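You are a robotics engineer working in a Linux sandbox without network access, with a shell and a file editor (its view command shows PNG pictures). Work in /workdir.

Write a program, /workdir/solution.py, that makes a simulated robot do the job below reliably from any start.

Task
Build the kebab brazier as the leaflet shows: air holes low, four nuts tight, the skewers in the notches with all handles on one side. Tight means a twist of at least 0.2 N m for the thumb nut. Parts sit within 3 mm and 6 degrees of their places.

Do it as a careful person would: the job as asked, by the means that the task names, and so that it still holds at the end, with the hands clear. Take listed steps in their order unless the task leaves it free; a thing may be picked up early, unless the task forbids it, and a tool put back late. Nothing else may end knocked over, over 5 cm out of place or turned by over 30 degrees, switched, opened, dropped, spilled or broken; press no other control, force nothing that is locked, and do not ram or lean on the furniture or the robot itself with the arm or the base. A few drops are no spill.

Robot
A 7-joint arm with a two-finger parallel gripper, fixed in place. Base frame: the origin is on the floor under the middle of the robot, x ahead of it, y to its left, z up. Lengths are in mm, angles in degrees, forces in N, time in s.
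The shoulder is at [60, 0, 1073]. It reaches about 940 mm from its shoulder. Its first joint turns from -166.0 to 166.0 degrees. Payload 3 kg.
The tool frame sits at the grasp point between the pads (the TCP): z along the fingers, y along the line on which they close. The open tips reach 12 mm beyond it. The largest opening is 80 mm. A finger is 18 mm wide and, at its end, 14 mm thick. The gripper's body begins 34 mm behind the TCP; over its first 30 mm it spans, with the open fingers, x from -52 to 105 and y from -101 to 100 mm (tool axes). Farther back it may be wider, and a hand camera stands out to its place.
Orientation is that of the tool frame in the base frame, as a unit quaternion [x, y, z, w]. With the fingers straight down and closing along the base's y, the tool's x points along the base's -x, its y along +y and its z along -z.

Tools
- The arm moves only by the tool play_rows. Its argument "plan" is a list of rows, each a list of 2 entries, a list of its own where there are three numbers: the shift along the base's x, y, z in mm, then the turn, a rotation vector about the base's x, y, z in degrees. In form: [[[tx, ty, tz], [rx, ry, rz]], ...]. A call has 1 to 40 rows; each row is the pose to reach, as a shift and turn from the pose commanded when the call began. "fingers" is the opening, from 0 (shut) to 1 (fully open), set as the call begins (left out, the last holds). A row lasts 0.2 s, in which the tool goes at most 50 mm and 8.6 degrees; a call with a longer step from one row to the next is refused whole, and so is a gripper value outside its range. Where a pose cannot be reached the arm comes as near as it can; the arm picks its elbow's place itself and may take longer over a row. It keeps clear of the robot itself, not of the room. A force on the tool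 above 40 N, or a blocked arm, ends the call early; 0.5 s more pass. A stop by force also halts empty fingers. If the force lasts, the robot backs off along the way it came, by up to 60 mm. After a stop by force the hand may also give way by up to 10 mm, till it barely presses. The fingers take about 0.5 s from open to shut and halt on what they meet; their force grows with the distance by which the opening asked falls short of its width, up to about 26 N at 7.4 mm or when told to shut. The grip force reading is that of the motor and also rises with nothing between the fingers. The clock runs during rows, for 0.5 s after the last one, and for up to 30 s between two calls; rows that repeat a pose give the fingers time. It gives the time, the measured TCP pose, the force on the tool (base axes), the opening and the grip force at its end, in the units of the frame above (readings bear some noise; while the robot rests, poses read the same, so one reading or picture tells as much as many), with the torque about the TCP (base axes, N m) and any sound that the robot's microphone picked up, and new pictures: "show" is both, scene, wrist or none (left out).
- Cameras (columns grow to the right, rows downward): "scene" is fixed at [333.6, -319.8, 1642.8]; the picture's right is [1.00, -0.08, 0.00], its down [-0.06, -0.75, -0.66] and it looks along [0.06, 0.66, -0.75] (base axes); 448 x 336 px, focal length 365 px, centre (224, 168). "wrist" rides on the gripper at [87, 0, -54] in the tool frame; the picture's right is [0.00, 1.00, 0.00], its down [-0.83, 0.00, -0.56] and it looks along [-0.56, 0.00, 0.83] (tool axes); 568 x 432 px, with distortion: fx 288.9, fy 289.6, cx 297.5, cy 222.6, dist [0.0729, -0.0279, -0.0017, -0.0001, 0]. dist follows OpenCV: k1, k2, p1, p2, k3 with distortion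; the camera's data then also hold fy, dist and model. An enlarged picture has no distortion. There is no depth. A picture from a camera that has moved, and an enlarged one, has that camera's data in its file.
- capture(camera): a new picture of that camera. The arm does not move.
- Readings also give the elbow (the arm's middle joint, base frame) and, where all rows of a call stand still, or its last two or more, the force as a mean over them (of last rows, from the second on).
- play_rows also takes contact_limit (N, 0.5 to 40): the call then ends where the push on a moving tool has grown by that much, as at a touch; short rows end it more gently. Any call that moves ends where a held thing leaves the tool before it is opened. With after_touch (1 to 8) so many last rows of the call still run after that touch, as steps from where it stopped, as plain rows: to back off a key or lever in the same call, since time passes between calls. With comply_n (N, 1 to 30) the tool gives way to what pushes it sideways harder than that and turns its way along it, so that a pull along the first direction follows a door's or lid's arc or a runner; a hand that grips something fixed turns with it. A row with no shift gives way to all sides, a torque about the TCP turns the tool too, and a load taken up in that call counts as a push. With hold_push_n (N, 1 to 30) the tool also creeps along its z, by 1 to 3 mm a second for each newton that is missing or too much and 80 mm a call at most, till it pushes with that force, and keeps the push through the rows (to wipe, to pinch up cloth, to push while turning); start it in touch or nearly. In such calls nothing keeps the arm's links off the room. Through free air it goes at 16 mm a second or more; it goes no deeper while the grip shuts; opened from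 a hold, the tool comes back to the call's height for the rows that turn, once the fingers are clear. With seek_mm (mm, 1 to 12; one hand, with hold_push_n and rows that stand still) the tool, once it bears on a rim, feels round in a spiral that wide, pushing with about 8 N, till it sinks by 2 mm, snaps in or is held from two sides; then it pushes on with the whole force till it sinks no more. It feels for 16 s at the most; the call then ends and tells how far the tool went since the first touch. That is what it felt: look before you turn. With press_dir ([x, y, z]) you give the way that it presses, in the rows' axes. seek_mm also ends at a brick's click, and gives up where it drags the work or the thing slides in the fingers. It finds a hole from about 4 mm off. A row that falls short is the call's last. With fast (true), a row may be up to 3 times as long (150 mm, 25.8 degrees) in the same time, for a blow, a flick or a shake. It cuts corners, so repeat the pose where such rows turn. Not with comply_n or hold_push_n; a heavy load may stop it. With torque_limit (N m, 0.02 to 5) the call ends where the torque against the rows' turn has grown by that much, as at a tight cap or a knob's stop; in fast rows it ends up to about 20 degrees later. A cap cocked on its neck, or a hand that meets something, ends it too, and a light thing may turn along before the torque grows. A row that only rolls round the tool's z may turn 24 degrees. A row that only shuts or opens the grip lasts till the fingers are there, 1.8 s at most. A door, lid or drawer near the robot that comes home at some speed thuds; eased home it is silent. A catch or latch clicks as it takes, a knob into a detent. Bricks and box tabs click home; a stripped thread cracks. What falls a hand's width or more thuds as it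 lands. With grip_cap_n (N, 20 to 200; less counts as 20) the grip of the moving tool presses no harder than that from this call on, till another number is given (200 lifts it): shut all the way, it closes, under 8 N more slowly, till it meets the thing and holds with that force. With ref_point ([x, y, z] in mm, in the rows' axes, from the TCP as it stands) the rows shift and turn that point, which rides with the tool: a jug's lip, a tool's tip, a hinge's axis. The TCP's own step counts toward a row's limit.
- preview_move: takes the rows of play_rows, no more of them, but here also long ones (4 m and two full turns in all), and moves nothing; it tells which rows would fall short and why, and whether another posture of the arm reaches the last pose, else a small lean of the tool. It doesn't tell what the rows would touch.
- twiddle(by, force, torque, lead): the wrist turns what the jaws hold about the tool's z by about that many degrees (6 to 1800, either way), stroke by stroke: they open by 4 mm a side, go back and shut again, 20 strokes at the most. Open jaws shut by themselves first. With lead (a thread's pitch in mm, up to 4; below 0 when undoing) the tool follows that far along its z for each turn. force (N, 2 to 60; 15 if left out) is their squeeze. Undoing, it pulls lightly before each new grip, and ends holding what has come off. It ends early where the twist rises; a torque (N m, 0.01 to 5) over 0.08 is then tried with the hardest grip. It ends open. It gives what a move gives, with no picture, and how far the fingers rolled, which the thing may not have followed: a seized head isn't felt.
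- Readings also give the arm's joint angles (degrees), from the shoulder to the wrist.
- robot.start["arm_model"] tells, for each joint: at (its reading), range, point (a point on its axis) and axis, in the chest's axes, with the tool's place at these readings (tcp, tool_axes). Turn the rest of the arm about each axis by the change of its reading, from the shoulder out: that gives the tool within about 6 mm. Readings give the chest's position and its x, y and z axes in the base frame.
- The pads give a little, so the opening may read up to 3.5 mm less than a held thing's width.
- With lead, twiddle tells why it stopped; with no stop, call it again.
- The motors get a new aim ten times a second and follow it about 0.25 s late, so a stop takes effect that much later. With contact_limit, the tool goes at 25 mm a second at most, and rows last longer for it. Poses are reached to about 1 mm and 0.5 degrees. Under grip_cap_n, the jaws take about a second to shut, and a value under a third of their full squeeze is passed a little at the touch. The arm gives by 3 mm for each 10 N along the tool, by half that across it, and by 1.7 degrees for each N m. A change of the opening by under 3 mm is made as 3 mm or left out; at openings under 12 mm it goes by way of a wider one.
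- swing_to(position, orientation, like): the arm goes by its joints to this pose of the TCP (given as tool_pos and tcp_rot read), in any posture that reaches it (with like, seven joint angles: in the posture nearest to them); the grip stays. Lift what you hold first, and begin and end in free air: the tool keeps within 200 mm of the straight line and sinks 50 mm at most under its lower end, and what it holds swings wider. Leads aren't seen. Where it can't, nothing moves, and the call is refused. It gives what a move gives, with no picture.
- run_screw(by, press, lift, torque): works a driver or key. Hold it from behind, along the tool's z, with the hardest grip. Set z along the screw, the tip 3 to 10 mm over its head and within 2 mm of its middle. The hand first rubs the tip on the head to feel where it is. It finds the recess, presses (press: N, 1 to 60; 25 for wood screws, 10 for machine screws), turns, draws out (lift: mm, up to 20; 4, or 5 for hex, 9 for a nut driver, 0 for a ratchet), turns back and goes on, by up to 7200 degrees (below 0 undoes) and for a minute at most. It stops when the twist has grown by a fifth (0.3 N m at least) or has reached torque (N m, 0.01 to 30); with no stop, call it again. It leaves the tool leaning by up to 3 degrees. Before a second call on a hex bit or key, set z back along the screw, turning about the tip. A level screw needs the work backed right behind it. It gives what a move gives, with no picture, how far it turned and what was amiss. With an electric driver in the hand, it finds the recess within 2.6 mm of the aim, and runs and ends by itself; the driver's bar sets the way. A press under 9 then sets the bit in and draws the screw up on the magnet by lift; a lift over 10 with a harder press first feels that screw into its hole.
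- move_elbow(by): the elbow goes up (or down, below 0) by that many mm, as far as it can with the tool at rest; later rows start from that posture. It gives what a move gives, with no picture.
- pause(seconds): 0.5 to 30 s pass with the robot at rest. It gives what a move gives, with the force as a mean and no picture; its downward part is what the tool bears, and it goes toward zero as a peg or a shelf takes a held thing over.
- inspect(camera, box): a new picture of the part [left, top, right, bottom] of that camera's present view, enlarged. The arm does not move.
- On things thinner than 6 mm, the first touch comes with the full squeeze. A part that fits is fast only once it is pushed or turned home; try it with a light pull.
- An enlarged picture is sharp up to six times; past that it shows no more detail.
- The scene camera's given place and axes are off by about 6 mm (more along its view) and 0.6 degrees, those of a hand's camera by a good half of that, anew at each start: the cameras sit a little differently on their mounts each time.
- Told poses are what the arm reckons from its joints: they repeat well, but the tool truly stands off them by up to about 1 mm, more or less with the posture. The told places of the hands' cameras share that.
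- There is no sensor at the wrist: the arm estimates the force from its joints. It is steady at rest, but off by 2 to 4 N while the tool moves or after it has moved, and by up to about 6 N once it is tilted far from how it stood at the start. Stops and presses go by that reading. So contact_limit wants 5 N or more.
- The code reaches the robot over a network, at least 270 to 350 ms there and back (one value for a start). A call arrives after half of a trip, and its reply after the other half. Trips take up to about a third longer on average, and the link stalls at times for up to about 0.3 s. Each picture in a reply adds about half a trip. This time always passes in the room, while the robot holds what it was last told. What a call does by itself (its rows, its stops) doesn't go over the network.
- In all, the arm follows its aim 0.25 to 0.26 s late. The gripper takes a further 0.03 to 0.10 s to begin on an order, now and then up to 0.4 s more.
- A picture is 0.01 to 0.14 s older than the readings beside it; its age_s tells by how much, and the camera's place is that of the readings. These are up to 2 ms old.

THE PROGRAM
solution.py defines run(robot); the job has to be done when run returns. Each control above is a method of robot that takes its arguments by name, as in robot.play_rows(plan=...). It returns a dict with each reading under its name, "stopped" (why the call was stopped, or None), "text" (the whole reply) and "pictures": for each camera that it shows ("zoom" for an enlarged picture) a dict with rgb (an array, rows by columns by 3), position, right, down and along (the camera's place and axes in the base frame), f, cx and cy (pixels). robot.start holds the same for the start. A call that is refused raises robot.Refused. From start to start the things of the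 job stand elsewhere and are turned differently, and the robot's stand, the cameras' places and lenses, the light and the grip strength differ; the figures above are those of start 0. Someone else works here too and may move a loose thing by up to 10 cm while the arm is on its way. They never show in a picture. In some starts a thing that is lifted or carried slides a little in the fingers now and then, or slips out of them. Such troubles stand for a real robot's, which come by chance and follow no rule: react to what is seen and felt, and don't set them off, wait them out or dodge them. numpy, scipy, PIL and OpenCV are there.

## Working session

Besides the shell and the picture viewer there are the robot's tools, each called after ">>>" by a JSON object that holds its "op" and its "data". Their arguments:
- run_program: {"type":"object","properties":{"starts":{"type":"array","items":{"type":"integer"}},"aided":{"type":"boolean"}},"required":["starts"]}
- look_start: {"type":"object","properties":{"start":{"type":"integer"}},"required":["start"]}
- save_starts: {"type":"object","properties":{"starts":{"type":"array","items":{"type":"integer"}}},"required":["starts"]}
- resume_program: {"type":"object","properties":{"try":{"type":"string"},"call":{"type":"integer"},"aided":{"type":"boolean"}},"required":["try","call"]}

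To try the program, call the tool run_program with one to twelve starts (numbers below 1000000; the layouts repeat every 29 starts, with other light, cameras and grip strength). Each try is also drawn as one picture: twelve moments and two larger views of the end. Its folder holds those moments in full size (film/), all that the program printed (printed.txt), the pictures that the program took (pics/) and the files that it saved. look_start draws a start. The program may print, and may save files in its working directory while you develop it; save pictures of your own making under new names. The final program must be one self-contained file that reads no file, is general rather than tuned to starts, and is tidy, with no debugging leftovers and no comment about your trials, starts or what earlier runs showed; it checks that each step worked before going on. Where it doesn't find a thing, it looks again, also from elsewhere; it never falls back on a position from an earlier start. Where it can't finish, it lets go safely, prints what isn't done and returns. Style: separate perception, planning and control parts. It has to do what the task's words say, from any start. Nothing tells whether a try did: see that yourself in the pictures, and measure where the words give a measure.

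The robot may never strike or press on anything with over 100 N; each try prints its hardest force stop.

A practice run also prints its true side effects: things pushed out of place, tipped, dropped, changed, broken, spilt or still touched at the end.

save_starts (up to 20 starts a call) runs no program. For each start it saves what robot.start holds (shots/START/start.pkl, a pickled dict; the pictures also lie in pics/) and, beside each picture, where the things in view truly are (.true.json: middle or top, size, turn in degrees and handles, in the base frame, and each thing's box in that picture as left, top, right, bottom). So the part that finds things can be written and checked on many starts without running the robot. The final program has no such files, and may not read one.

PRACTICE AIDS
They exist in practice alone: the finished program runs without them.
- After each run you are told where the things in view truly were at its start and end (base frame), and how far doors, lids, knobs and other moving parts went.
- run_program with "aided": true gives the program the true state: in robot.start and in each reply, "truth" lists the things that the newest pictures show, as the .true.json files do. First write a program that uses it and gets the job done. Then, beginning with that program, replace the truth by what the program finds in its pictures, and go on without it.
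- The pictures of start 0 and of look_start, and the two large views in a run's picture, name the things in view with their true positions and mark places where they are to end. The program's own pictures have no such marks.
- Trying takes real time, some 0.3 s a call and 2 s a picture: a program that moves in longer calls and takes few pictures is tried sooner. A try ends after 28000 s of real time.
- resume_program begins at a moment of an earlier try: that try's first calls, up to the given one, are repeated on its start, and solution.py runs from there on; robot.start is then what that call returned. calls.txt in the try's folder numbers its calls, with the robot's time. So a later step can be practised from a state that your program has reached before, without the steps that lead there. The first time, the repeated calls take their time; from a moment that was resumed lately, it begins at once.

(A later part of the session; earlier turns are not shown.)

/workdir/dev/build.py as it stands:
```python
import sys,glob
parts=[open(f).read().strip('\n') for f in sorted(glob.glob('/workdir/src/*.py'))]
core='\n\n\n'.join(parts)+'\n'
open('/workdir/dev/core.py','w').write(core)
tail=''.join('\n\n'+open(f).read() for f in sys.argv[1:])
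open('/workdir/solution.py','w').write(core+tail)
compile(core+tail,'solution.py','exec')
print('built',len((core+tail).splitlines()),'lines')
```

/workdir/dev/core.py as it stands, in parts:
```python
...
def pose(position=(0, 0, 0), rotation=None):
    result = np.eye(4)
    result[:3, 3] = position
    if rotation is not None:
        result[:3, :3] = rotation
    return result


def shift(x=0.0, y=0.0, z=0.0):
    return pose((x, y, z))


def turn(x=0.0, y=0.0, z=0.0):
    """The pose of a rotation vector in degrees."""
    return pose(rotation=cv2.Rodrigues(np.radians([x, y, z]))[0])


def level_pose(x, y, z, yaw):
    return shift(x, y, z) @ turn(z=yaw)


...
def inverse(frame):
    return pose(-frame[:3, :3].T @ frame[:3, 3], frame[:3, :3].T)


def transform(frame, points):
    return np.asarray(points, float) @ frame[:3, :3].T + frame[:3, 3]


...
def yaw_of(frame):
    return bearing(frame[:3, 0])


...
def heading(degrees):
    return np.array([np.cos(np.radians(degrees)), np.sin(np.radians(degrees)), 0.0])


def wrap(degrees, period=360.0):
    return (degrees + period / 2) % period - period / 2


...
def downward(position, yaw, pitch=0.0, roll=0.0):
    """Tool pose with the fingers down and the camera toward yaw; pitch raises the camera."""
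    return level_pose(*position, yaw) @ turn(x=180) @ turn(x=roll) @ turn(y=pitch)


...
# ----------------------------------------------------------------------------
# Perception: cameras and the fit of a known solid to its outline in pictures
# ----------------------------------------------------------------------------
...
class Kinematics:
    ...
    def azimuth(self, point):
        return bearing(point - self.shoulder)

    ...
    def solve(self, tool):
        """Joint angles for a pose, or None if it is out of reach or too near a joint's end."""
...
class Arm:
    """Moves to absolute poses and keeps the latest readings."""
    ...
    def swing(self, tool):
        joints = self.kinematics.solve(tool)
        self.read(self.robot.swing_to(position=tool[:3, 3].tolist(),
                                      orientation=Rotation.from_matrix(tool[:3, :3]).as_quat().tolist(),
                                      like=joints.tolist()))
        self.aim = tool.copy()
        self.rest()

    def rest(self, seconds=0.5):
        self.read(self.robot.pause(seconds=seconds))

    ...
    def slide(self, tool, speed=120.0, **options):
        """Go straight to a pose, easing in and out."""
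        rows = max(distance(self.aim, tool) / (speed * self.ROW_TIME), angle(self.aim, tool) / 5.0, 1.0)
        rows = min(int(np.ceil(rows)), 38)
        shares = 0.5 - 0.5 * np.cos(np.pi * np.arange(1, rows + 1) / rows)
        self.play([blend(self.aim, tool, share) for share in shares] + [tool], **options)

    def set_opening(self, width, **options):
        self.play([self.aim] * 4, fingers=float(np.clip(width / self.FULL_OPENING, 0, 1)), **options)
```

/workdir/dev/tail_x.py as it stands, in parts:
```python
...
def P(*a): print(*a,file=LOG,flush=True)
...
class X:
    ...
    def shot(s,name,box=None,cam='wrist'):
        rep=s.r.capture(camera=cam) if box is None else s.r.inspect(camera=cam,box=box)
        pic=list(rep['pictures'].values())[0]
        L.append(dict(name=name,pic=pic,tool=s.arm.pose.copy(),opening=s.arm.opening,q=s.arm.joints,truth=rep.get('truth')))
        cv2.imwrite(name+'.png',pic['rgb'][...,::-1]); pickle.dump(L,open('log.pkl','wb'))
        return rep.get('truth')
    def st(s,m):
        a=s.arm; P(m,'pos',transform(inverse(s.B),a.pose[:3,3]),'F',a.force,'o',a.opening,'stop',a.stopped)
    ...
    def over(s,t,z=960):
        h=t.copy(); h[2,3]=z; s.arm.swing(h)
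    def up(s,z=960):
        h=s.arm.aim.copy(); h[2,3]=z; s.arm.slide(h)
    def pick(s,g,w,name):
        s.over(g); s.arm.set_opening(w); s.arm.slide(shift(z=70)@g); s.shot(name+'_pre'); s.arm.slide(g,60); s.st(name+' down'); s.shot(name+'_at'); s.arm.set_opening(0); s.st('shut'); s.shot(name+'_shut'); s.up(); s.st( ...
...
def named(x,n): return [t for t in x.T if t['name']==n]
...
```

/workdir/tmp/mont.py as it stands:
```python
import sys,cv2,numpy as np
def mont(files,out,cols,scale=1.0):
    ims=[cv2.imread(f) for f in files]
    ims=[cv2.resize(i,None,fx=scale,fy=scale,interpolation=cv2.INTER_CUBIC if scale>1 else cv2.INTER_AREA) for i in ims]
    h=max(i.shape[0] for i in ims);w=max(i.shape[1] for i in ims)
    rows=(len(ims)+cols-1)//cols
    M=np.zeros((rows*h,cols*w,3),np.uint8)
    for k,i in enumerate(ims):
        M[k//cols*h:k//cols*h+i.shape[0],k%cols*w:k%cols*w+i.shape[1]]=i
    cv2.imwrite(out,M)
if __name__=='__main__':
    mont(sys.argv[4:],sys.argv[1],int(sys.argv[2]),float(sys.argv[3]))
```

```bash
cd /workdir/runs/015_start0; cut -c1-900 out.txt
```

```text
[('corner post', [259.0, 493.0, 789.0], {'yaw': -134.0, 'tilt': 0, 'foot_top_z': [758.0, 820.0]}), ('corner post', [423.0, 331.0, 789.0], {'yaw': -135.0, 'tilt': 0, 'foot_top_z': [758.0, 820.0]}), ('corner post', [501.0, 410.0, 789.0], {'yaw': -135.0, 'tilt': 0, 'foot_top_z': [758.0, 820.0]}), ('corner post', [337.0, 571.0, 789.0], {'yaw': 45.0, 'tilt': 0, 'foot_top_z': [758.0, 820.0]}), ('long plate', [341.0, 412.0, 788.0], {'yaw': 135.0, 'tilt': 0, 'foot_top_z': [758.0, 818.0]}), ('short plate', [299.0, 533.0, 788.0], {'yaw': -135.0, 'tilt': 0, 'foot_top_z': [758.0, 818.0]}), ('notched rail', [342.0, 412.0, 829.0], {'yaw': 135.0, 'tilt': 0, 'foot_top_z': [820.0, 838.0]}), ('long plate', [419.0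, 490.0, 788.0], {'yaw': 136.0, 'tilt': 0, 'foot_top_z': [758.0, 818.0]}), ('short plate', [462.0, 371.0, 788.0], {'yaw': -135.0, 'tilt': 0, 'foot_top_z': [758.0, 818.0]}), ('notched rail', [420.0
shut yaw -105.7 lag -0.09 tq [-0.1, -0.1, -0.12] o 24.6
fwd yaw -107.5 lag 0.10 tq [-0.08, -0.15, -0.15] o 24.6
fwd yaw -109.5 lag 0.06 tq [-0.09, -0.08, -0.08] o 24.6
fwd yaw -111.5 lag 0.09 tq [-0.09, -0.1, -0.09] o 24.6
fwd yaw -113.5 lag 0.09 tq [-0.08, -0.1, -0.1] o 24.6
fwd yaw -115.6 lag 0.02 tq [-0.01, -0.02, 0.01] o 24.6
fwd yaw -117.3 lag 0.27 tq [-0.07, -0.09, -0.09] o 24.6
fwd yaw -119.3 lag 0.27 tq [-0.12, -0.14, -0.12] o 24.6
fwd yaw -121.3 lag 0.26 tq [-0.23, -0.27, -0.26] o 24.6
fwd yaw -123.2 lag 0.41 tq [-0.31, -0.32, -0.34] o 24.6
fwd yaw -125.2 lag 0.37 tq [-0.23, -0.23, -0.23] o 24.6
fwd yaw -127.3 lag 0.32 tq [-0.06, -0.06, -0.05] o 24.6
fwd yaw -129.4 lag 0.16 tq [-0.19, -0.13, -0.15] o 24.6
fwd yaw -131.5 lag 0.11 tq [0.04, -0.07, -0.07] o 24.6
fwd yaw -133.6 lag 0.01 tq [-0.02, -0.07, -0.07] o 24.6
fwd yaw -135.5 lag 0.11 tq [-0.04, 0.01, 0.0] o 24.6
fwd yaw -137.4 lag 0.16 tq [0.02, -0.07, -0.08] o 24.6
fwd yaw -139.4 lag 0.20 tq [0.04, -0.1, -0.03] o 24.6
fwd yaw -141.4 lag 0.24 tq [0.15, 0.15, 0.18] o 24.6
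fwd yaw -143.2 lag 0.43 tq [0.15, 0.08, 0.01] o 24.6
fwd yaw -145.4 lag 0.15 tq [0.14, 0.23, 0.18] o 24.6
fwd yaw -147.5 lag 0.12 tq [0.09, 0.05, 0.11] o 24.6
fwd yaw -149.0 lag 0.56 tq [0.0, -0.08, -0.13] o 24.6
fwd yaw -151.3 lag 0.31 tq [0.08, -0.06, -0.01] o 24.6
fwd yaw -153.3 lag 0.31 tq [0.18, 0.07, -0.01] o 24.8
fwd yaw -155.3 lag 0.31 tq [-0.03, -0.1, -0.1] o 24.9
fwd yaw -157.0 lag 0.55 tq [-0.06, -0.1, -0.16] o 24.9
fwd yaw -159.2 lag 0.44 tq [-0.06, 0.0, -0.19] o 25.1
fwd yaw -161.4 lag 0.24 tq [-0.08, -0.2, -0.07] o 25.1
fwd yaw -163.4 lag 0.15 tq [-0.11, -0.06, -0.16] o 25.2
fwd yaw -165.3 lag 0.30 tq [0.0, -0.12, -0.15] o 25.2
fwd yaw -167.3 lag 0.34 tq [-0.27, -0.21, -0.21] o 25.2
fwd yaw -169.6 lag 0.04 tq [0.05, -0.05, -0.05] o 25.2
fwd yaw -171.3 lag 0.31 tq [0.14, 0.01, 0.06] o 25.2
fwd yaw -173.6 lag 0.02 tq [-0.06, 0.05, -0.06] o 25.1
fwd yaw -175.8 lag -0.16 tq [0.0, -0.13, 0.02] o 25.1
fwd yaw -177.8 lag -0.23 tq [-0.1, -0.06, -0.11] o 24.8
fwd yaw -179.4 lag 0.17 tq [-0.18, -0.11, -0.24] o 24.6
fwd yaw 178.7 lag 0.34 tq [0.1, -0.04, -0.1] o 24.6
fwd yaw 176.7 lag 0.27 tq [-0.08, -0.08, -0.09] o 24.6
open yaw 176.7 lag 0.27 tq [-0.16, -0.16, -0.16] o 39.8
[]
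0.3 the twist at the wrist rose to the torque asked for 82.0 4 0]]
fingers rolled: 82.0
strokes: 4
stopped: the twist at the wrist rose to the torque asked for
[]
0.45 None 180.0 3 0]]
fingers rolled: 180.0
strokes: 3
[]
0.8 None 180.0 3 0]]
fingers rolled: 180.0
strokes: 3
[]
```

```bash
cd /workdir
cat > dev/tail_e6.py <<'EOF'
def run(robot):
    x=X(robot); a=x.arm; x.up()
    S=named(x,'short skewer')
    for i,(t,n,f) in enumerate(((S[2],0,180),(S[1],38,0),(S[0],-38,180))):
        pitch={0:0,1:2,2:-7}[i]
        O=level_pose(*t['centre'][:2],[764.5,745.5,764][i],t['yaw']+90)@turn(y=pitch)
        G=downward((-70,0,4.5),f)
        g=O@G
        if x.k.solve(g) is None: P('noik',i); G=downward((-70,0,4.5),180-f); g=O@G
        x.pick(g,30,'sk%d'%i); x.shot('sk%d_z'%i,[180,100,420,400])
        T=x.B@level_pose(n,-22,86+2.5,-90)@shift(x=0)@G
        T=x.B@level_pose(n,22,86+2.5,-90)@G
        x.over(T); a.slide(shift(z=30)@T); x.shot('sk%d_hover'%i); a.slide(shift(z=12)@T,40)
        for z in (6,4,3,2,1,0) if i==0 else (1,):
            a.slide(shift(z=z)@T,20); a.rest(); x.st('z%d'%z)
        x.shot('sk%d_in'%i); a.set_opening(26); x.shot('sk%d_open'%i); x.up()
    x.over(downward(transform(x.B,(0,30,0)),225,25),980); t=x.shot('end'); x.shot('endz',[150,80,420,300]); P([q for q in t if 'skew' in q['name']])
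    a.swing(downward(transform(x.B,(0,20,170)),315,5)); x.shot('side'); x.shot('sidez',[150,80,420,300])
EOF
python3 dev/build.py dev/tail_x.py dev/tail_e6.py
```

```text
built 545 lines
```

>>> {"op": "resume_program", "data": {"try": "013_start0", "call": 299, "aided": true}}

```text
start 0: the program ran to its end; ended at 780 s after 88 calls; force stops 0; side effects: none; picture: runs/016_start0/film.png
truly, at the start (base frame, mm): corner post middle [287.0, 336.0, 771.0], turned -158.0 degrees; corner post middle [423.0, 654.0, 771.0], turned -127.0 degrees; corner post middle [183.0, 349.0, 771.0], turned -143.0 degrees; corner post middle [464.0, 529.0, 771.0], turned 22.0 degrees; long plate middle [212.0, 778.0, 775.0], turned -50.0 degrees; short plate middle [139.0, 800.0, 775.0], turned -50.0 degrees; notched rail middle [4.0, 521.0, 749.0], turned -48.0 degrees; long plate middle [244.0, 805.0, 775.0], turned -50.0 degrees; short plate middle [222.0, 702.0, 775.0], turned -50.0 degrees; notched rail middle [51.0, 549.0, 749.0], turned -47.0 degrees; coal grate middle [103.0, 623.0, 766.0], turned -36.0 degrees; short skewer middle [498.0, 275.0, 764.0], turned -46.0 degrees; short skewer middle [696.0, 111.0, 746.0], turned -28.0 degrees; short skewer middle [592.0, 257.0, 764.0], turned -47.0 degrees; short skewer middle [623.0, 225.0, 764.0], turned -47.0 degrees; short skewer middle [653.0, 193.0, 764.0], turned -47.0 degrees
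truly, at the end (base frame, mm): corner post middle [259.0, 493.0, 789.0], turned -134.0 degrees; corner post middle [423.0, 331.0, 789.0], turned -135.0 degrees; corner post middle [501.0, 410.0, 789.0], turned -135.0 degrees; corner post middle [337.0, 571.0, 789.0], turned 45.0 degrees; long plate middle [341.0, 412.0, 788.0], turned 135.0 degrees; short plate middle [299.0, 533.0, 788.0], turned -135.0 degrees; notched rail middle [342.0, 412.0, 829.0], turned 135.0 degrees; long plate middle [419.0, 490.0, 788.0], turned 136.0 degrees; short plate middle [462.0, 371.0, 788.0], turned -135.0 degrees; notched rail middle [420.0, 490.0, 829.0], turned 135.0 degrees; coal grate middle [381.0, 451.0, 784.0], turned 135.0 degrees; short skewer middle [392.0, 410.0, 829.0], turned -45.0 degrees; short skewer middle [339.0, 463.0, 829.0], turned -45.0 degrees; short skewer middle [366.0, 436.0, 829.0], turned -45.0 degrees; short skewer middle [623.0, 225.0, 764.0], turned -47.0 degrees; short skewer middle [653.0, 193.0, 764.0], turned -47.0 degrees
```

```bash
cd /workdir/runs/016_start0; cut -c1-900 out.txt; python3 ../../tmp/mont.py ../../tmp/a.png 4 0.75 sk0_pre.png sk0_held.png sk0_hover.png sk0_in.png sk1_at.png sk1_held.png sk1_hover.png sk1_in.png sk2_at.png sk2_held.png sk2_in.png sk2_open.png end.png endz.png side.png sidez.png
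```

```text
sk0 down pos [-285.26   58.37   29.4 ] F [1.9 0.6 1.4] o 29.7 stop None
shut pos [-285.26   58.37   28.9 ] F [1.9  0.53 1.39] o 14.8 stop None
lifted pos [-284.98   58.65  219.8 ] F [ 2.3  2.1 -1.1] o 14.8 stop None
z6 pos [-0.23 92.   99.2 ] F [ 3.32 -0.88  0.71] o 14.8 stop None
z4 pos [-0.08 92.15 96.9 ] F [ 2.49 -0.48 -0.19] o 14.8 stop None
z3 pos [-0.3  91.79 96.3 ] F [ 1.86  0.03 -0.47] o 14.8 stop None
z2 pos [-0.23 91.86 95.2 ] F [ 1.9   0.18 -0.25] o 14.8 stop None
z1 pos [-0.3  91.79 93.7 ] F [ 1.94  0.02 -0.36] o 14.8 stop None
z0 pos [-0.3  91.79 93.7 ] F [ 1.94  0.07 -0.32] o 14.8 stop None
noik 1
sk1 down pos [-484.96   85.29   12.6 ] F [ 1.4 -0.7  2.4] o 30.0 stop None
shut pos [-484.82   85.29   12.6 ] F [ 1.54 -0.3   1.65] o 14.8 stop None
lifted pos [-484.26   85.15  220.3 ] F [ 2.6  1.8 -2.8] o 14.8 stop None
z1 pos [37.89 91.57 94.  ] F [ 1.65 -0.42 -0.9 ] o 14.8 stop None
sk2 down pos [-206.45  111.87   19.8 ] F [2.7 2.1 0.2] o 29.8 stop None
shut pos [-206.52  111.8    19.9 ] F [2.85 2.1  0.22] o 14.8 stop None
lifted pos [-207.37  111.81  220.3 ] F [ 3.   0.3 -1.9] o 14.8 stop None
z1 pos [-37.92  91.59  94.3 ] F [2.36 0.83 0.41] o 14.8 stop None
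[{'name': 'short skewer', 'centre': [392.0, 410.0, 829.0], 'size': [16.0, 241.0, 16.0], 'yaw': -45.0, 'tilt': 0, 'foot_top_z': [821.0, 838.0]}, {'name': 'short skewer', 'centre': [339.0, 463.0, 829.0], 'size': [16.0, 241.0, 16.0], 'yaw': -45.0, 'tilt': 0, 'foot_top_z': [821.0, 838.0]}, {'name': 'short skewer', 'centre': [366.0, 436.0, 829.0], 'size': [16.0, 241.0, 16.0], 'yaw': -45.0, 'tilt': 0, 'foot_top_z': [821.0, 838.0]}, {'name': 'short skewer', 'centre': [623.0, 225.0, 764.0], 'size': [16.0, 241.0, 16.0], 'yaw': -47.0, 'tilt': 0, 'foot_top_z': [756.0, 773.0]}, {'name': 'short skewer', 'centre': [653.0, 193.0, 764.0], 'size': [16.0, 241.0, 16.0], 'yaw': -47.0, 'tilt': 0, 'foot_top_z': [756.0, 772.0]}]
```

View /workdir/tmp/a.png

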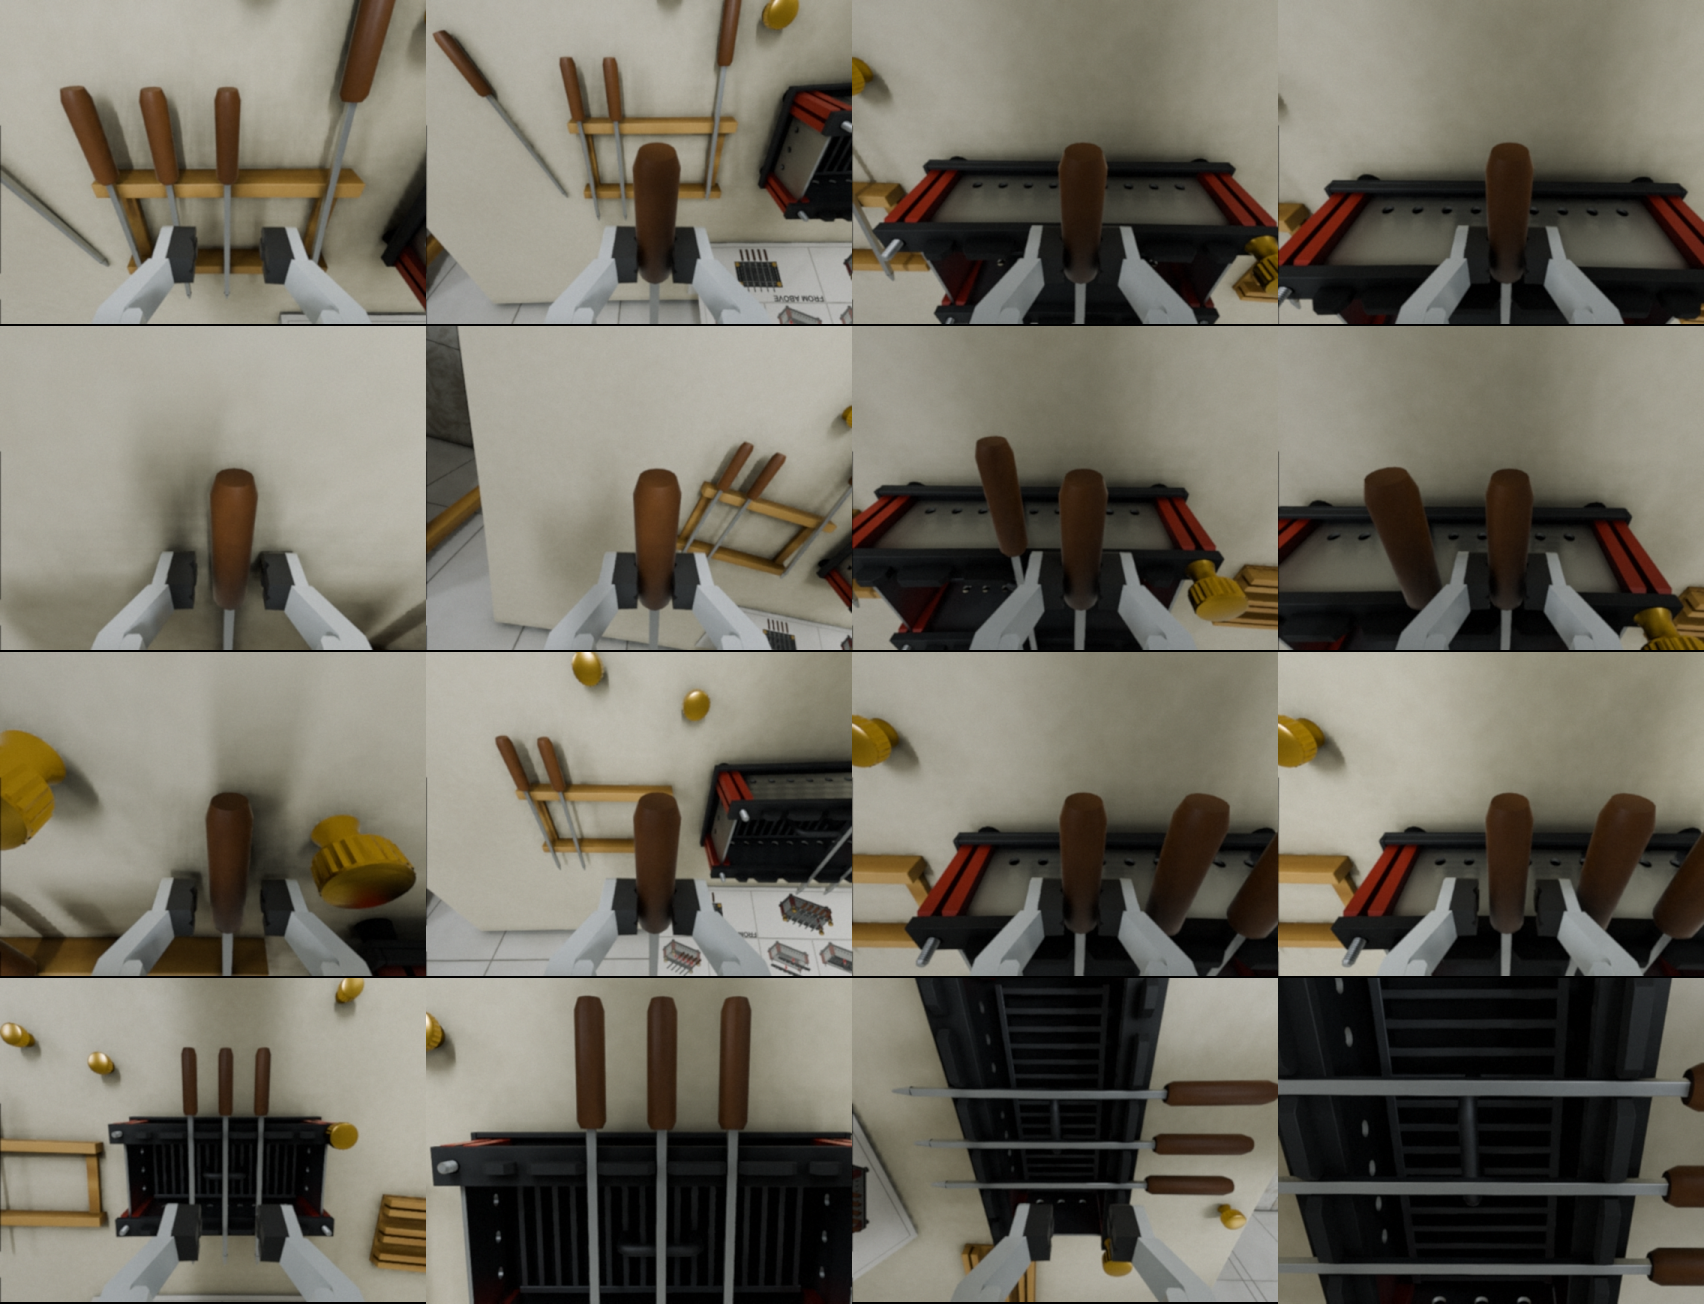

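```bash
cd /workdir
cat > dev/tail_e7.py <<'EOF'
import pickle
LOG=open('out.txt','w'); L=[]
def P(*a): print(*a,file=LOG,flush=True)
np.set_printoptions(suppress=True,precision=1,linewidth=200)
def run(robot):
    a=Arm(robot); k=a.kinematics; T=robot.start['truth']
    def shot(name):
        rep=robot.capture(camera='wrist'); pic=rep['pictures']['wrist']
        L.append(dict(name=name,pic=pic,tool=a.pose.copy(),opening=a.opening,q=a.joints,truth=rep.get('truth'))); return rep['truth']
    def grasp(t):
        n=t['name']; z=t['foot_top_z'][0]
        O=level_pose(*t['centre'][:2],z,t['yaw'])
        G,sym,w={'corner post':(downward((0,0,56),0),90,40),'long plate':(downward((27,0,56),0),180,20),'short plate':(downward((0,0,56),0),180,20),'coal grate':(downward((0,0,48),0),180,28),'notched rail':(downward((0,0,20),0),180,24),'short skewer':(None,0,30)}[n]
        if G is None:
            if t['tilt']>0: return None,0
            c=[level_pose(*t['centre'],t['yaw']+90)@downward((-70,0,5),f) for f in(180,0)]
        else: c=[O@turn(z=f)@G for f in range(0,360,sym)]
        c=[g for g in c if k.solve(g) is not None and k.solve(shift(z=960-g[2,3])@g) is not None]
        return (min(c,key=lambda t:abs(wrap(yaw_of(t)-k.azimuth(t[:3,3])-180))) if c else None),w
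    def near(TT,t):
        c=[q for q in TT if q['name']==t['name']]
        return min(c,key=lambda q:np.linalg.norm(np.array(q['centre'])-t['centre'])) if c else None
    az=np.mean([k.azimuth(np.array(t['centre'])) for t in T if t['name'] in('coal grate',)])-24
    for i,t in enumerate(T):
        if t['name'] not in('corner post','long plate','short plate','coal grate','notched rail','short skewer'): continue
        name=t['name'].replace(' ','')+str(i)
        ok=False
        for rep in range(2):
            g,w=grasp(t)
            if g is None: break
            a.swing(shift(z=960-g[2,3])@g); a.set_opening(w); ok=True
            for h in (960-g[2,3],110,60,25):
                a.slide(shift(z=h)@g); q=near(shot(name+'_h%d'%h),t)
                if q is None or np.linalg.norm(np.array(q['centre'])-t['centre'])>3:
                    P(name,'moved, seen at h',h,t['centre'],t['yaw'],q and (q['centre'],q['yaw'])); ok=False; a.slide(shift(z=960-g[2,3])@g); t=q or t; break
            if ok: break
        if not ok: continue
        a.slide(g,60); a.set_opening(0); o=a.opening; rel=[]
        def note(m):
            q=near(shot(name+'_'+m),dict(name=t['name'],centre=a.pose[:3,3]))
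            rel.append((m,a.opening,q and transform(inverse(a.pose),q['centre']).round().tolist(),q and q['tilt'],a.stopped)); return a.stopped or a.opening<o-1
        top=shift(z=960-g[2,3])@g
        lost=note('shut')
        if not lost: a.slide(top); lost=note('up')
        if not lost: a.swing(downward(k.shoulder+heading(az)*550-[0,0,100],az+180)); lost=note('far')
        if not lost: a.swing(top); lost=note('back')
        if not lost: a.slide(shift(z=25)@g); lost=note('low')
        if not lost: a.slide(shift(z=-2)@g,25,contact_limit=6)
        else: P('LOST',a.text[-300:])
        P(name,rel); a.set_opening(w); h=a.aim.copy(); h[2,3]=960; a.slide(h)
        if lost: P(near(shot(name+'_lost'),t))
    pickle.dump(dict(L=L,start=dict(robot.start)),open('log.pkl','wb'))
EOF
python3 dev/build.py dev/tail_e7.py
```

```text
built 525 lines
```

>>> {"op": "run_program", "data": {"starts": [1,2,3,5,7,10,14,15], "aided": true}}

```text
start 1: the program ran to its end; ended at 529 s after 361 calls; force stops 0; side effects: none; picture: runs/017_start1/film.png
truly, at the start (base frame, mm): corner post middle [562.0, 615.0, 771.0], turned -60.0 degrees; corner post middle [580.0, 106.0, 771.0], turned 66.0 degrees; corner post middle [512.0, 313.0, 771.0], turned -76.0 degrees; corner post middle [300.0, 449.0, 771.0], turned 48.0 degrees; long plate middle [394.0, 706.0, 775.0], turned -37.0 degrees; short plate middle [317.0, 710.0, 775.0], turned -37.0 degrees; notched rail middle [166.0, 485.0, 749.0], turned -47.0 degrees; long plate middle [419.0, 739.0, 775.0], turned -37.0 degrees; short plate middle [420.0, 634.0, 775.0], turned -37.0 degrees; notched rail middle [165.0, 557.0, 749.0], turned -46.0 degrees; coal grate middle [279.0, 588.0, 766.0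], turned -52.0 degrees; short skewer middle [701.0, 279.0, 766.0], turned -37.0 degrees; short skewer middle [772.0, 278.0, 764.0], turned -36.0 degrees; short skewer middle [808.0, 252.0, 764.0], turned -36.0 degrees; short skewer middle [887.0, 101.0, 746.0], turned -56.0 degrees; short skewer middle [879.0, 200.0, 764.0], turned -36.0 degrees
truly, at the end (base frame, mm): corner post middle [562.0, 616.0, 771.0], turned -60.0 degrees; corner post middle [580.0, 106.0, 771.0], turned 66.0 degrees; corner post middle [512.0, 313.0, 771.0], turned -76.0 degrees; corner post middle [301.0, 449.0, 771.0], turned 48.0 degrees; long plate middle [394.0, 706.0, 775.0], turned -37.0 degrees; short plate middle [317.0, 710.0, 775.0], turned -37.0 degrees; notched rail middle [158.0, 514.0, 749.0], turned -47.0 degrees; long plate middle [419.0, 739.0, 775.0], turned -37.0 degrees; short plate middle [419.0, 633.0, 775.0], turned -37.0 degrees; notched rail middle [166.0, 557.0, 749.0], turned -46.0 degrees; coal grate middle [279.0, 588.0, 766.0], turned -52.0 degrees; short skewer middle [701.0, 279.0, 766.0], turned -37.0 degrees; short skewer middle [773.0, 278.0, 764.0], turned -36.0 degrees; short skewer middle [809.0, 252.0, 764.0], turned -36.0 degrees; short skewer middle [887.0, 101.0, 746.0], turned -56.0 degrees; short skewer middle [880.0, 201.0, 764.0], turned -36.0 degrees

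start 2: the program ran to its end; ended at 538 s after 378 calls; force stops 0; side effects: none; picture: runs/017_start2/film.png
truly, at the start (base frame, mm): corner post middle [446.0, 274.0, 771.0], turned -31.0 degrees; corner post middle [420.0, 315.0, 771.0], turned 107.0 degrees; corner post middle [413.0, 217.0, 771.0], turned -41.0 degrees; corner post middle [339.0, 395.0, 771.0], turned 25.0 degrees; long plate middle [340.0, 664.0, 775.0], turned -43.0 degrees; short plate middle [264.0, 677.0, 775.0], turned -43.0 degrees; notched rail middle [129.0, 460.0, 749.0], turned -53.0 degrees; long plate middle [368.0, 694.0, 775.0], turned -43.0 degrees; short plate middle [357.0, 589.0, 775.0], turned -43.0 degrees; notched rail middle [177.0, 498.0, 749.0], turned -45.0 degrees; coal grate middle [276.0, 541.0, 766.0], turned -52.0 degrees; short skewer middle [793.0, -17.0, 746.0], turned 126.0 degrees; short skewer middle [671.0, 216.0, 746.0], turned -20.0 degrees; short skewer middle [793.0, 204.0, 764.0], turned -50.0 degrees; short skewer middle [821.0, 170.0, 764.0], turned -50.0 degrees; short skewer middle [849.0, 136.0, 764.0], turned -50.0 degrees
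truly, at the end (base frame, mm): corner post middle [446.0, 274.0, 771.0], turned -31.0 degrees; corner post middle [420.0, 315.0, 771.0], turned 107.0 degrees; corner post middle [414.0, 217.0, 771.0], turned -41.0 degrees; corner post middle [339.0, 395.0, 771.0], turned 25.0 degrees; long plate middle [341.0, 666.0, 775.0], turned -43.0 degrees; short plate middle [264.0, 677.0, 775.0], turned -43.0 degrees; notched rail middle [129.0, 461.0, 749.0], turned -53.0 degrees; long plate middle [368.0, 694.0, 775.0], turned -43.0 degrees; short plate middle [357.0, 590.0, 775.0], turned -43.0 degrees; notched rail middle [178.0, 499.0, 749.0], turned -45.0 degrees; coal grate middle [276.0, 542.0, 766.0], turned -52.0 degrees; short skewer middle [793.0, -17.0, 746.0], turned 126.0 degrees; short skewer middle [671.0, 216.0, 746.0], turned -20.0 degrees; short skewer middle [793.0, 203.0, 764.0], turned -50.0 degrees; short skewer middle [822.0, 170.0, 764.0], turned -50.0 degrees; short skewer middle [850.0, 136.0, 764.0], turned -50.0 degrees

start 3: the program ran to its end; ended at 444 s after 310 calls; force stops 0; side effects: none; picture: runs/017_start3/film.png
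truly, at the start (base frame, mm): corner post middle [105.0, 503.0, 771.0], turned 134.0 degrees; corner post middle [385.0, 354.0, 771.0], turned 38.0 degrees; corner post middle [531.0, 156.0, 771.0], turned -106.0 degrees; corner post middle [393.0, 430.0, 771.0], turned 93.0 degrees; long plate middle [359.0, 748.0, 775.0], turned -53.0 degrees; short plate middle [287.0, 773.0, 775.0], turned -53.0 degrees; notched rail middle [123.0, 553.0, 749.0], turned -42.0 degrees; long plate middle [392.0, 774.0, 775.0], turned -53.0 degrees; short plate middle [364.0, 672.0, 775.0], turned -53.0 degrees; notched rail middle [222.0, 529.0, 749.0], turned -49.0 degrees; coal grate middle [300.0, 612.0, 766.0], turned 131.0 degrees; short skewer middle [792.0, 83.0, 746.0], turned 124.0 degrees; short skewer middle [613.0, 294.0, 746.0], turned -34.0 degrees; short skewer middle [770.0, 316.0, 764.0], turned -53.0 degrees; short skewer middle [756.0, 198.0, 764.0], turned -45.0 degrees; short skewer middle [787.0, 167.0, 764.0], turned -45.0 degrees
truly, at the end (base frame, mm): corner post middle [105.0, 504.0, 771.0], turned 135.0 degrees; corner post middle [386.0, 354.0, 771.0], turned 38.0 degrees; corner post middle [531.0, 156.0, 771.0], turned -106.0 degrees; corner post middle [394.0, 430.0, 771.0], turned 93.0 degrees; long plate middle [361.0, 750.0, 775.0], turned -53.0 degrees; short plate middle [287.0, 774.0, 775.0], turned -53.0 degrees; notched rail middle [131.0, 560.0, 749.0], turned -39.0 degrees; long plate middle [392.0, 774.0, 775.0], turned -53.0 degrees; short plate middle [372.0, 680.0, 761.0], turned -53.0 degrees; notched rail middle [255.0, 558.0, 748.0], turned -50.0 degrees; coal grate middle [291.0, 641.0, 766.0], turned 131.0 degrees;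 short skewer middle [792.0, 83.0, 746.0], turned 124.0 degrees; short skewer middle [613.0, 294.0, 746.0], turned -34.0 degrees; short skewer middle [770.0, 317.0, 764.0], turned -53.0 degrees; short skewer middle [757.0, 198.0, 764.0], turned -45.0 degrees; short skewer middle [788.0, 167.0, 764.0], turned -45.0 degrees

start 5: the program ran to its end; ended at 582 s after 388 calls; force stops 0; side effects: none; picture: runs/017_start5/film.png
truly, at the start (base frame, mm): corner post middle [319.0, 316.0, 771.0], turned 151.0 degrees; corner post middle [497.0, 580.0, 771.0], turned 99.0 degrees; corner post middle [585.0, 288.0, 771.0], turned 129.0 degrees; corner post middle [591.0, 483.0, 771.0], turned -68.0 degrees; long plate middle [309.0, 712.0, 775.0], turned -59.0 degrees; short plate middle [240.0, 745.0, 775.0], turned -59.0 degrees; notched rail middle [90.0, 496.0, 749.0], turned -44.0 degrees; long plate middle [345.0, 733.0, 775.0], turned -59.0 degrees; short plate middle [306.0, 635.0, 775.0], turned -59.0 degrees; notched rail middle [177.0, 480.0, 749.0], turned -45.0 degrees; coal grate middle [191.0, 629.0, 766.0], turned -46.0 degrees; short skewer middle [664.0, 264.0, 764.0], turned -34.0 degrees; short skewer middle [513.0, 72.0, 746.0], turned -149.0 degrees; short skewer middle [738.0, 259.0, 764.0], turned 130.0 degrees; short skewer middle [773.0, 190.0, 764.0], turned -34.0 degrees; short skewer middle [855.0, 133.0, 746.0], turned 116.0 degrees
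truly, at the end (base frame, mm): corner post middle [319.0, 316.0, 771.0], turned 151.0 degrees; corner post middle [497.0, 580.0, 771.0], turned 99.0 degrees; corner post middle [585.0, 288.0, 771.0], turned 129.0 degrees; corner post middle [591.0, 484.0, 771.0], turned -68.0 degrees; long plate middle [309.0, 711.0, 775.0], turned -59.0 degrees; short plate middle [241.0, 746.0, 775.0], turned -59.0 degrees; notched rail middle [124.0, 436.0, 749.0], turned -43.0 degrees; long plate middle [345.0, 733.0, 775.0], turned -59.0 degrees; short plate middle [306.0, 636.0, 775.0], turned -59.0 degrees; notched rail middle [178.0, 480.0, 749.0], turned -45.0 degrees; coal grate middle [191.0, 629.0, 766.0], turned -46.0 degrees; short skewer middle [665.0, 263.0, 764.0], turned -34.0 degrees; short skewer middle [513.0, 72.0, 746.0], turned -149.0 degrees; short skewer middle [738.0, 259.0, 764.0], turned 130.0 degrees; short skewer middle [773.0, 190.0, 764.0], turned -34.0 degrees; short skewer middle [855.0, 133.0, 746.0], turned 116.0 degrees

start 7: the program ran to its end; ended at 487 s after 349 calls; force stops 0; side effects: none; picture: runs/017_start7/film.png
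truly, at the start (base frame, mm): corner post middle [122.0, 743.0, 771.0], turned -62.0 degrees; corner post middle [444.0, 221.0, 771.0], turned 30.0 degrees; corner post middle [409.0, 351.0, 771.0], turned -118.0 degrees; corner post middle [490.0, 254.0, 771.0], turned 102.0 degrees; long plate middle [371.0, 701.0, 775.0], turned -55.0 degrees; short plate middle [300.0, 729.0, 775.0], turned -55.0 degrees; notched rail middle [102.0, 535.0, 749.0], turned 138.0 degrees; long plate middle [405.0, 725.0, 775.0], turned -55.0 degrees; short plate middle [374.0, 625.0, 775.0], turned -55.0 degrees; notched rail middle [164.0, 565.0, 749.0], turned -49.0 degrees; coal grate middle [253.0, 611.0, 766.0], turned -42.0 degrees; short skewer middle [719.0, 312.0, 764.0], turned -52.0 degrees; short skewer middle [865.0, 128.0, 746.0], turned -41.0 degrees; short skewer middle [774.0, 243.0, 764.0], turned -52.0 degrees; short skewer middle [803.0, 308.0, 766.0], turned 127.0 degrees; short skewer middle [844.0, 221.0, 764.0], turned 122.0 degrees
truly, at the end (base frame, mm): corner post middle [121.0, 743.0, 771.0], turned -62.0 degrees; corner post middle [445.0, 221.0, 771.0], turned 30.0 degrees; corner post middle [409.0, 350.0, 771.0], turned -118.0 degrees; corner post middle [490.0, 254.0, 771.0], turned 102.0 degrees; long plate middle [371.0, 701.0, 775.0], turned -55.0 degrees; short plate middle [300.0, 729.0, 775.0], turned -55.0 degrees; notched rail middle [102.0, 535.0, 749.0], turned 138.0 degrees; long plate middle [406.0, 726.0, 775.0], turned -55.0 degrees; short plate middle [374.0, 624.0, 775.0], turned -55.0 degrees; notched rail middle [164.0, 565.0, 749.0], turned -49.0 degrees; coal grate middle [255.0, 616.0, 766.0], turned -40.0 degrees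; short skewer middle [719.0, 312.0, 764.0], turned -52.0 degrees; short skewer middle [865.0, 128.0, 746.0], turned -41.0 degrees; short skewer middle [774.0, 243.0, 764.0], turned -52.0 degrees; short skewer middle [803.0, 308.0, 766.0], turned 127.0 degrees; short skewer middle [844.0, 221.0, 764.0], turned 122.0 degrees

start 10: the program ran to its end; ended at 470 s after 324 calls; force stops 0; side effects: none; picture: runs/017_start10/film.png
truly, at the start (base frame, mm): corner post middle [457.0, 560.0, 771.0], turned 115.0 degrees; corner post middle [656.0, 512.0, 771.0], turned -118.0 degrees; corner post middle [502.0, 288.0, 771.0], turned -165.0 degrees; corner post middle [680.0, 473.0, 771.0], turned 61.0 degrees; long plate middle [386.0, 709.0, 775.0], turned -50.0 degrees; short plate middle [313.0, 731.0, 775.0], turned -50.0 degrees; notched rail middle [273.0, 383.0, 749.0], turned 139.0 degrees; long plate middle [418.0, 736.0, 775.0], turned -50.0 degrees; short plate middle [395.0, 633.0, 775.0], turned -50.0 degrees; notched rail middle [227.0, 510.0, 749.0], turned -45.0 degrees; coal grate middle [285.0, 559.0, 766.0], turned -49.0 degrees; short skewer middle [850.0, 217.0, 766.0], turned 144.0 degrees; short skewer middle [740.0, 224.0, 764.0], turned -41.0 degrees; short skewer middle [792.0, 13.0, 746.0], turned 131.0 degrees; short skewer middle [639.0, 260.0, 746.0], turned -49.0 degrees; short skewer middle [840.0, 138.0, 764.0], turned -41.0 degrees
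truly, at the end (base frame, mm): corner post middle [656.0, 513.0, 771.0], turned -118.0 degrees; corner post middle [502.0, 288.0, 771.0], turned -165.0 degrees; corner post middle [680.0, 473.0, 771.0], turned 61.0 degrees; long plate middle [386.0, 708.0, 775.0], turned -50.0 degrees; short plate middle [311.0, 730.0, 775.0], turned -50.0 degrees; notched rail middle [273.0, 383.0, 749.0], turned 139.0 degrees; long plate middle [418.0, 736.0, 775.0], turned -50.0 degrees; notched rail middle [226.0, 510.0, 749.0], turned -45.0 degrees; coal grate middle [285.0, 559.0, 766.0], turned -49.0 degrees; short skewer middle [850.0, 217.0, 766.0], turned 144.0 degrees; short skewer middle [740.0, 224.0, 764.0], turned -41.0 degrees; short skewer middle [792.0, 13.0, 746.0], turned 131.0 degrees; short skewer middle [639.0, 260.0, 746.0], turned -49.0 degrees; short skewer middle [839.0, 138.0, 764.0], turned -41.0 degrees; thumb nut middle [420.0, 237.0, 753.0], turned 145.0 degrees; thumb nut middle [600.0, 154.0, 753.0], turned -41.0 degrees

start 14: the program ran to its end; ended at 489 s after 324 calls; force stops 1, the hardest at 40 N; side effects: none; picture: runs/017_start14/film.png
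truly, at the start (base frame, mm): corner post middle [569.0, 2.0, 771.0], turned 26.0 degrees; corner post middle [591.0, -136.0, 771.0], turned -32.0 degrees; corner post middle [801.0, 142.0, 771.0], turned -15.0 degrees; corner post middle [628.0, -212.0, 771.0], turned 132.0 degrees; long plate middle [808.0, 304.0, 775.0], turned -113.0 degrees; short plate middle [794.0, 379.0, 775.0], turned -113.0 degrees; notched rail middle [502.0, 296.0, 749.0], turned -93.0 degrees; long plate middle [847.0, 288.0, 775.0], turned -113.0 degrees; short plate middle [745.0, 261.0, 775.0], turned -113.0 degrees; notched rail middle [557.0, 198.0, 749.0], turned -94.0 degrees; coal grate middle [650.0, 287.0, 766.0], turned -93.0 degrees; short skewer middle [692.0, -426.0, 765.0], turned -94.0 degrees; short skewer middle [741.0, -291.0, 764.0], turned -92.0 degrees; short skewer middle [740.0, -335.0, 764.0], turned -92.0 degrees; short skewer middle [738.0, -379.0, 764.0], turned -92.0 degrees; short skewer middle [672.0, -525.0, 746.0], turned -109.0 degrees
truly, at the end (base frame, mm): corner post middle [569.0, 2.0, 771.0], turned 26.0 degrees; corner post middle [591.0, -136.0, 771.0], turned -32.0 degrees; corner post middle [801.0, 143.0, 771.0], turned -15.0 degrees; corner post middle [629.0, -212.0, 771.0], turned 132.0 degrees; long plate middle [808.0, 304.0, 775.0], turned -113.0 degrees; short plate middle [794.0, 380.0, 775.0], turned -113.0 degrees; notched rail middle [502.0, 296.0, 749.0], turned -93.0 degrees; long plate middle [847.0, 288.0, 775.0], turned -113.0 degrees; short plate middle [746.0, 261.0, 775.0], turned -113.0 degrees; notched rail middle [557.0, 198.0, 749.0], turned -94.0 degrees; coal grate middle [650.0, 287.0, 766.0], turned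 -93.0 degrees; short skewer middle [691.0, -426.0, 765.0], turned -94.0 degrees; short skewer middle [741.0, -291.0, 764.0], turned -92.0 degrees; short skewer middle [741.0, -335.0, 764.0], turned -92.0 degrees; short skewer middle [739.0, -379.0, 764.0], turned -92.0 degrees; short skewer middle [672.0, -525.0, 746.0], turned -109.0 degrees

start 15: the program ran to its end; ended at 448 s after 297 calls; force stops 0; side effects: none; picture: runs/017_start15/film.png
truly, at the start (base frame, mm): corner post middle [666.0, 585.0, 771.0], turned 39.0 degrees; corner post middle [652.0, 539.0, 771.0], turned 25.0 degrees; corner post middle [504.0, 366.0, 771.0], turned 0.0 degrees; corner post middle [496.0, 281.0, 771.0], turned 128.0 degrees; long plate middle [409.0, 735.0, 775.0], turned -22.0 degrees; short plate middle [334.0, 720.0, 775.0], turned -22.0 degrees; notched rail middle [180.0, 546.0, 749.0], turned -37.0 degrees; long plate middle [425.0, 774.0, 775.0], turned -22.0 degrees; short plate middle [452.0, 672.0, 775.0], turned -22.0 degrees; notched rail middle [230.0, 577.0, 749.0], turned -44.0 degrees; coal grate middle [253.0, 663.0, 766.0], turned -44.0 degrees; short skewer middle [678.0, 354.0, 764.0], turned -42.0 degrees; short skewer middle [711.0, 325.0, 764.0], turned -42.0 degrees; short skewer middle [744.0, 295.0, 764.0], turned -42.0 degrees; short skewer middle [777.0, 266.0, 764.0], turned -42.0 degrees; short skewer middle [856.0, 98.0, 746.0], turned -67.0 degrees
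truly, at the end (base frame, mm): corner post middle [666.0, 585.0, 771.0], turned 39.0 degrees; corner post middle [652.0, 539.0, 771.0], turned 25.0 degrees; corner post middle [505.0, 366.0, 771.0], turned 0.0 degrees; corner post middle [496.0, 280.0, 771.0], turned 128.0 degrees; long plate middle [409.0, 735.0, 775.0], turned -22.0 degrees; short plate middle [334.0, 721.0, 775.0], turned -22.0 degrees; notched rail middle [180.0, 547.0, 749.0], turned -37.0 degrees; long plate middle [425.0, 774.0, 775.0], turned -22.0 degrees; short plate middle [452.0, 672.0, 775.0], turned -22.0 degrees; notched rail middle [230.0, 578.0, 749.0], turned -44.0 degrees; coal grate middle [251.0, 666.0, 766.0], turned -44.0 degrees; short skewer middle [678.0, 354.0, 764.0], turned -42.0 degrees; short skewer middle [711.0, 325.0, 764.0], turned -42.0 degrees; short skewer middle [745.0, 296.0, 764.0], turned -42.0 degrees; short skewer middle [777.0, 266.0, 764.0], turned -42.0 degrees; short skewer middle [856.0, 98.0, 746.0], turned -67.0 degrees
```

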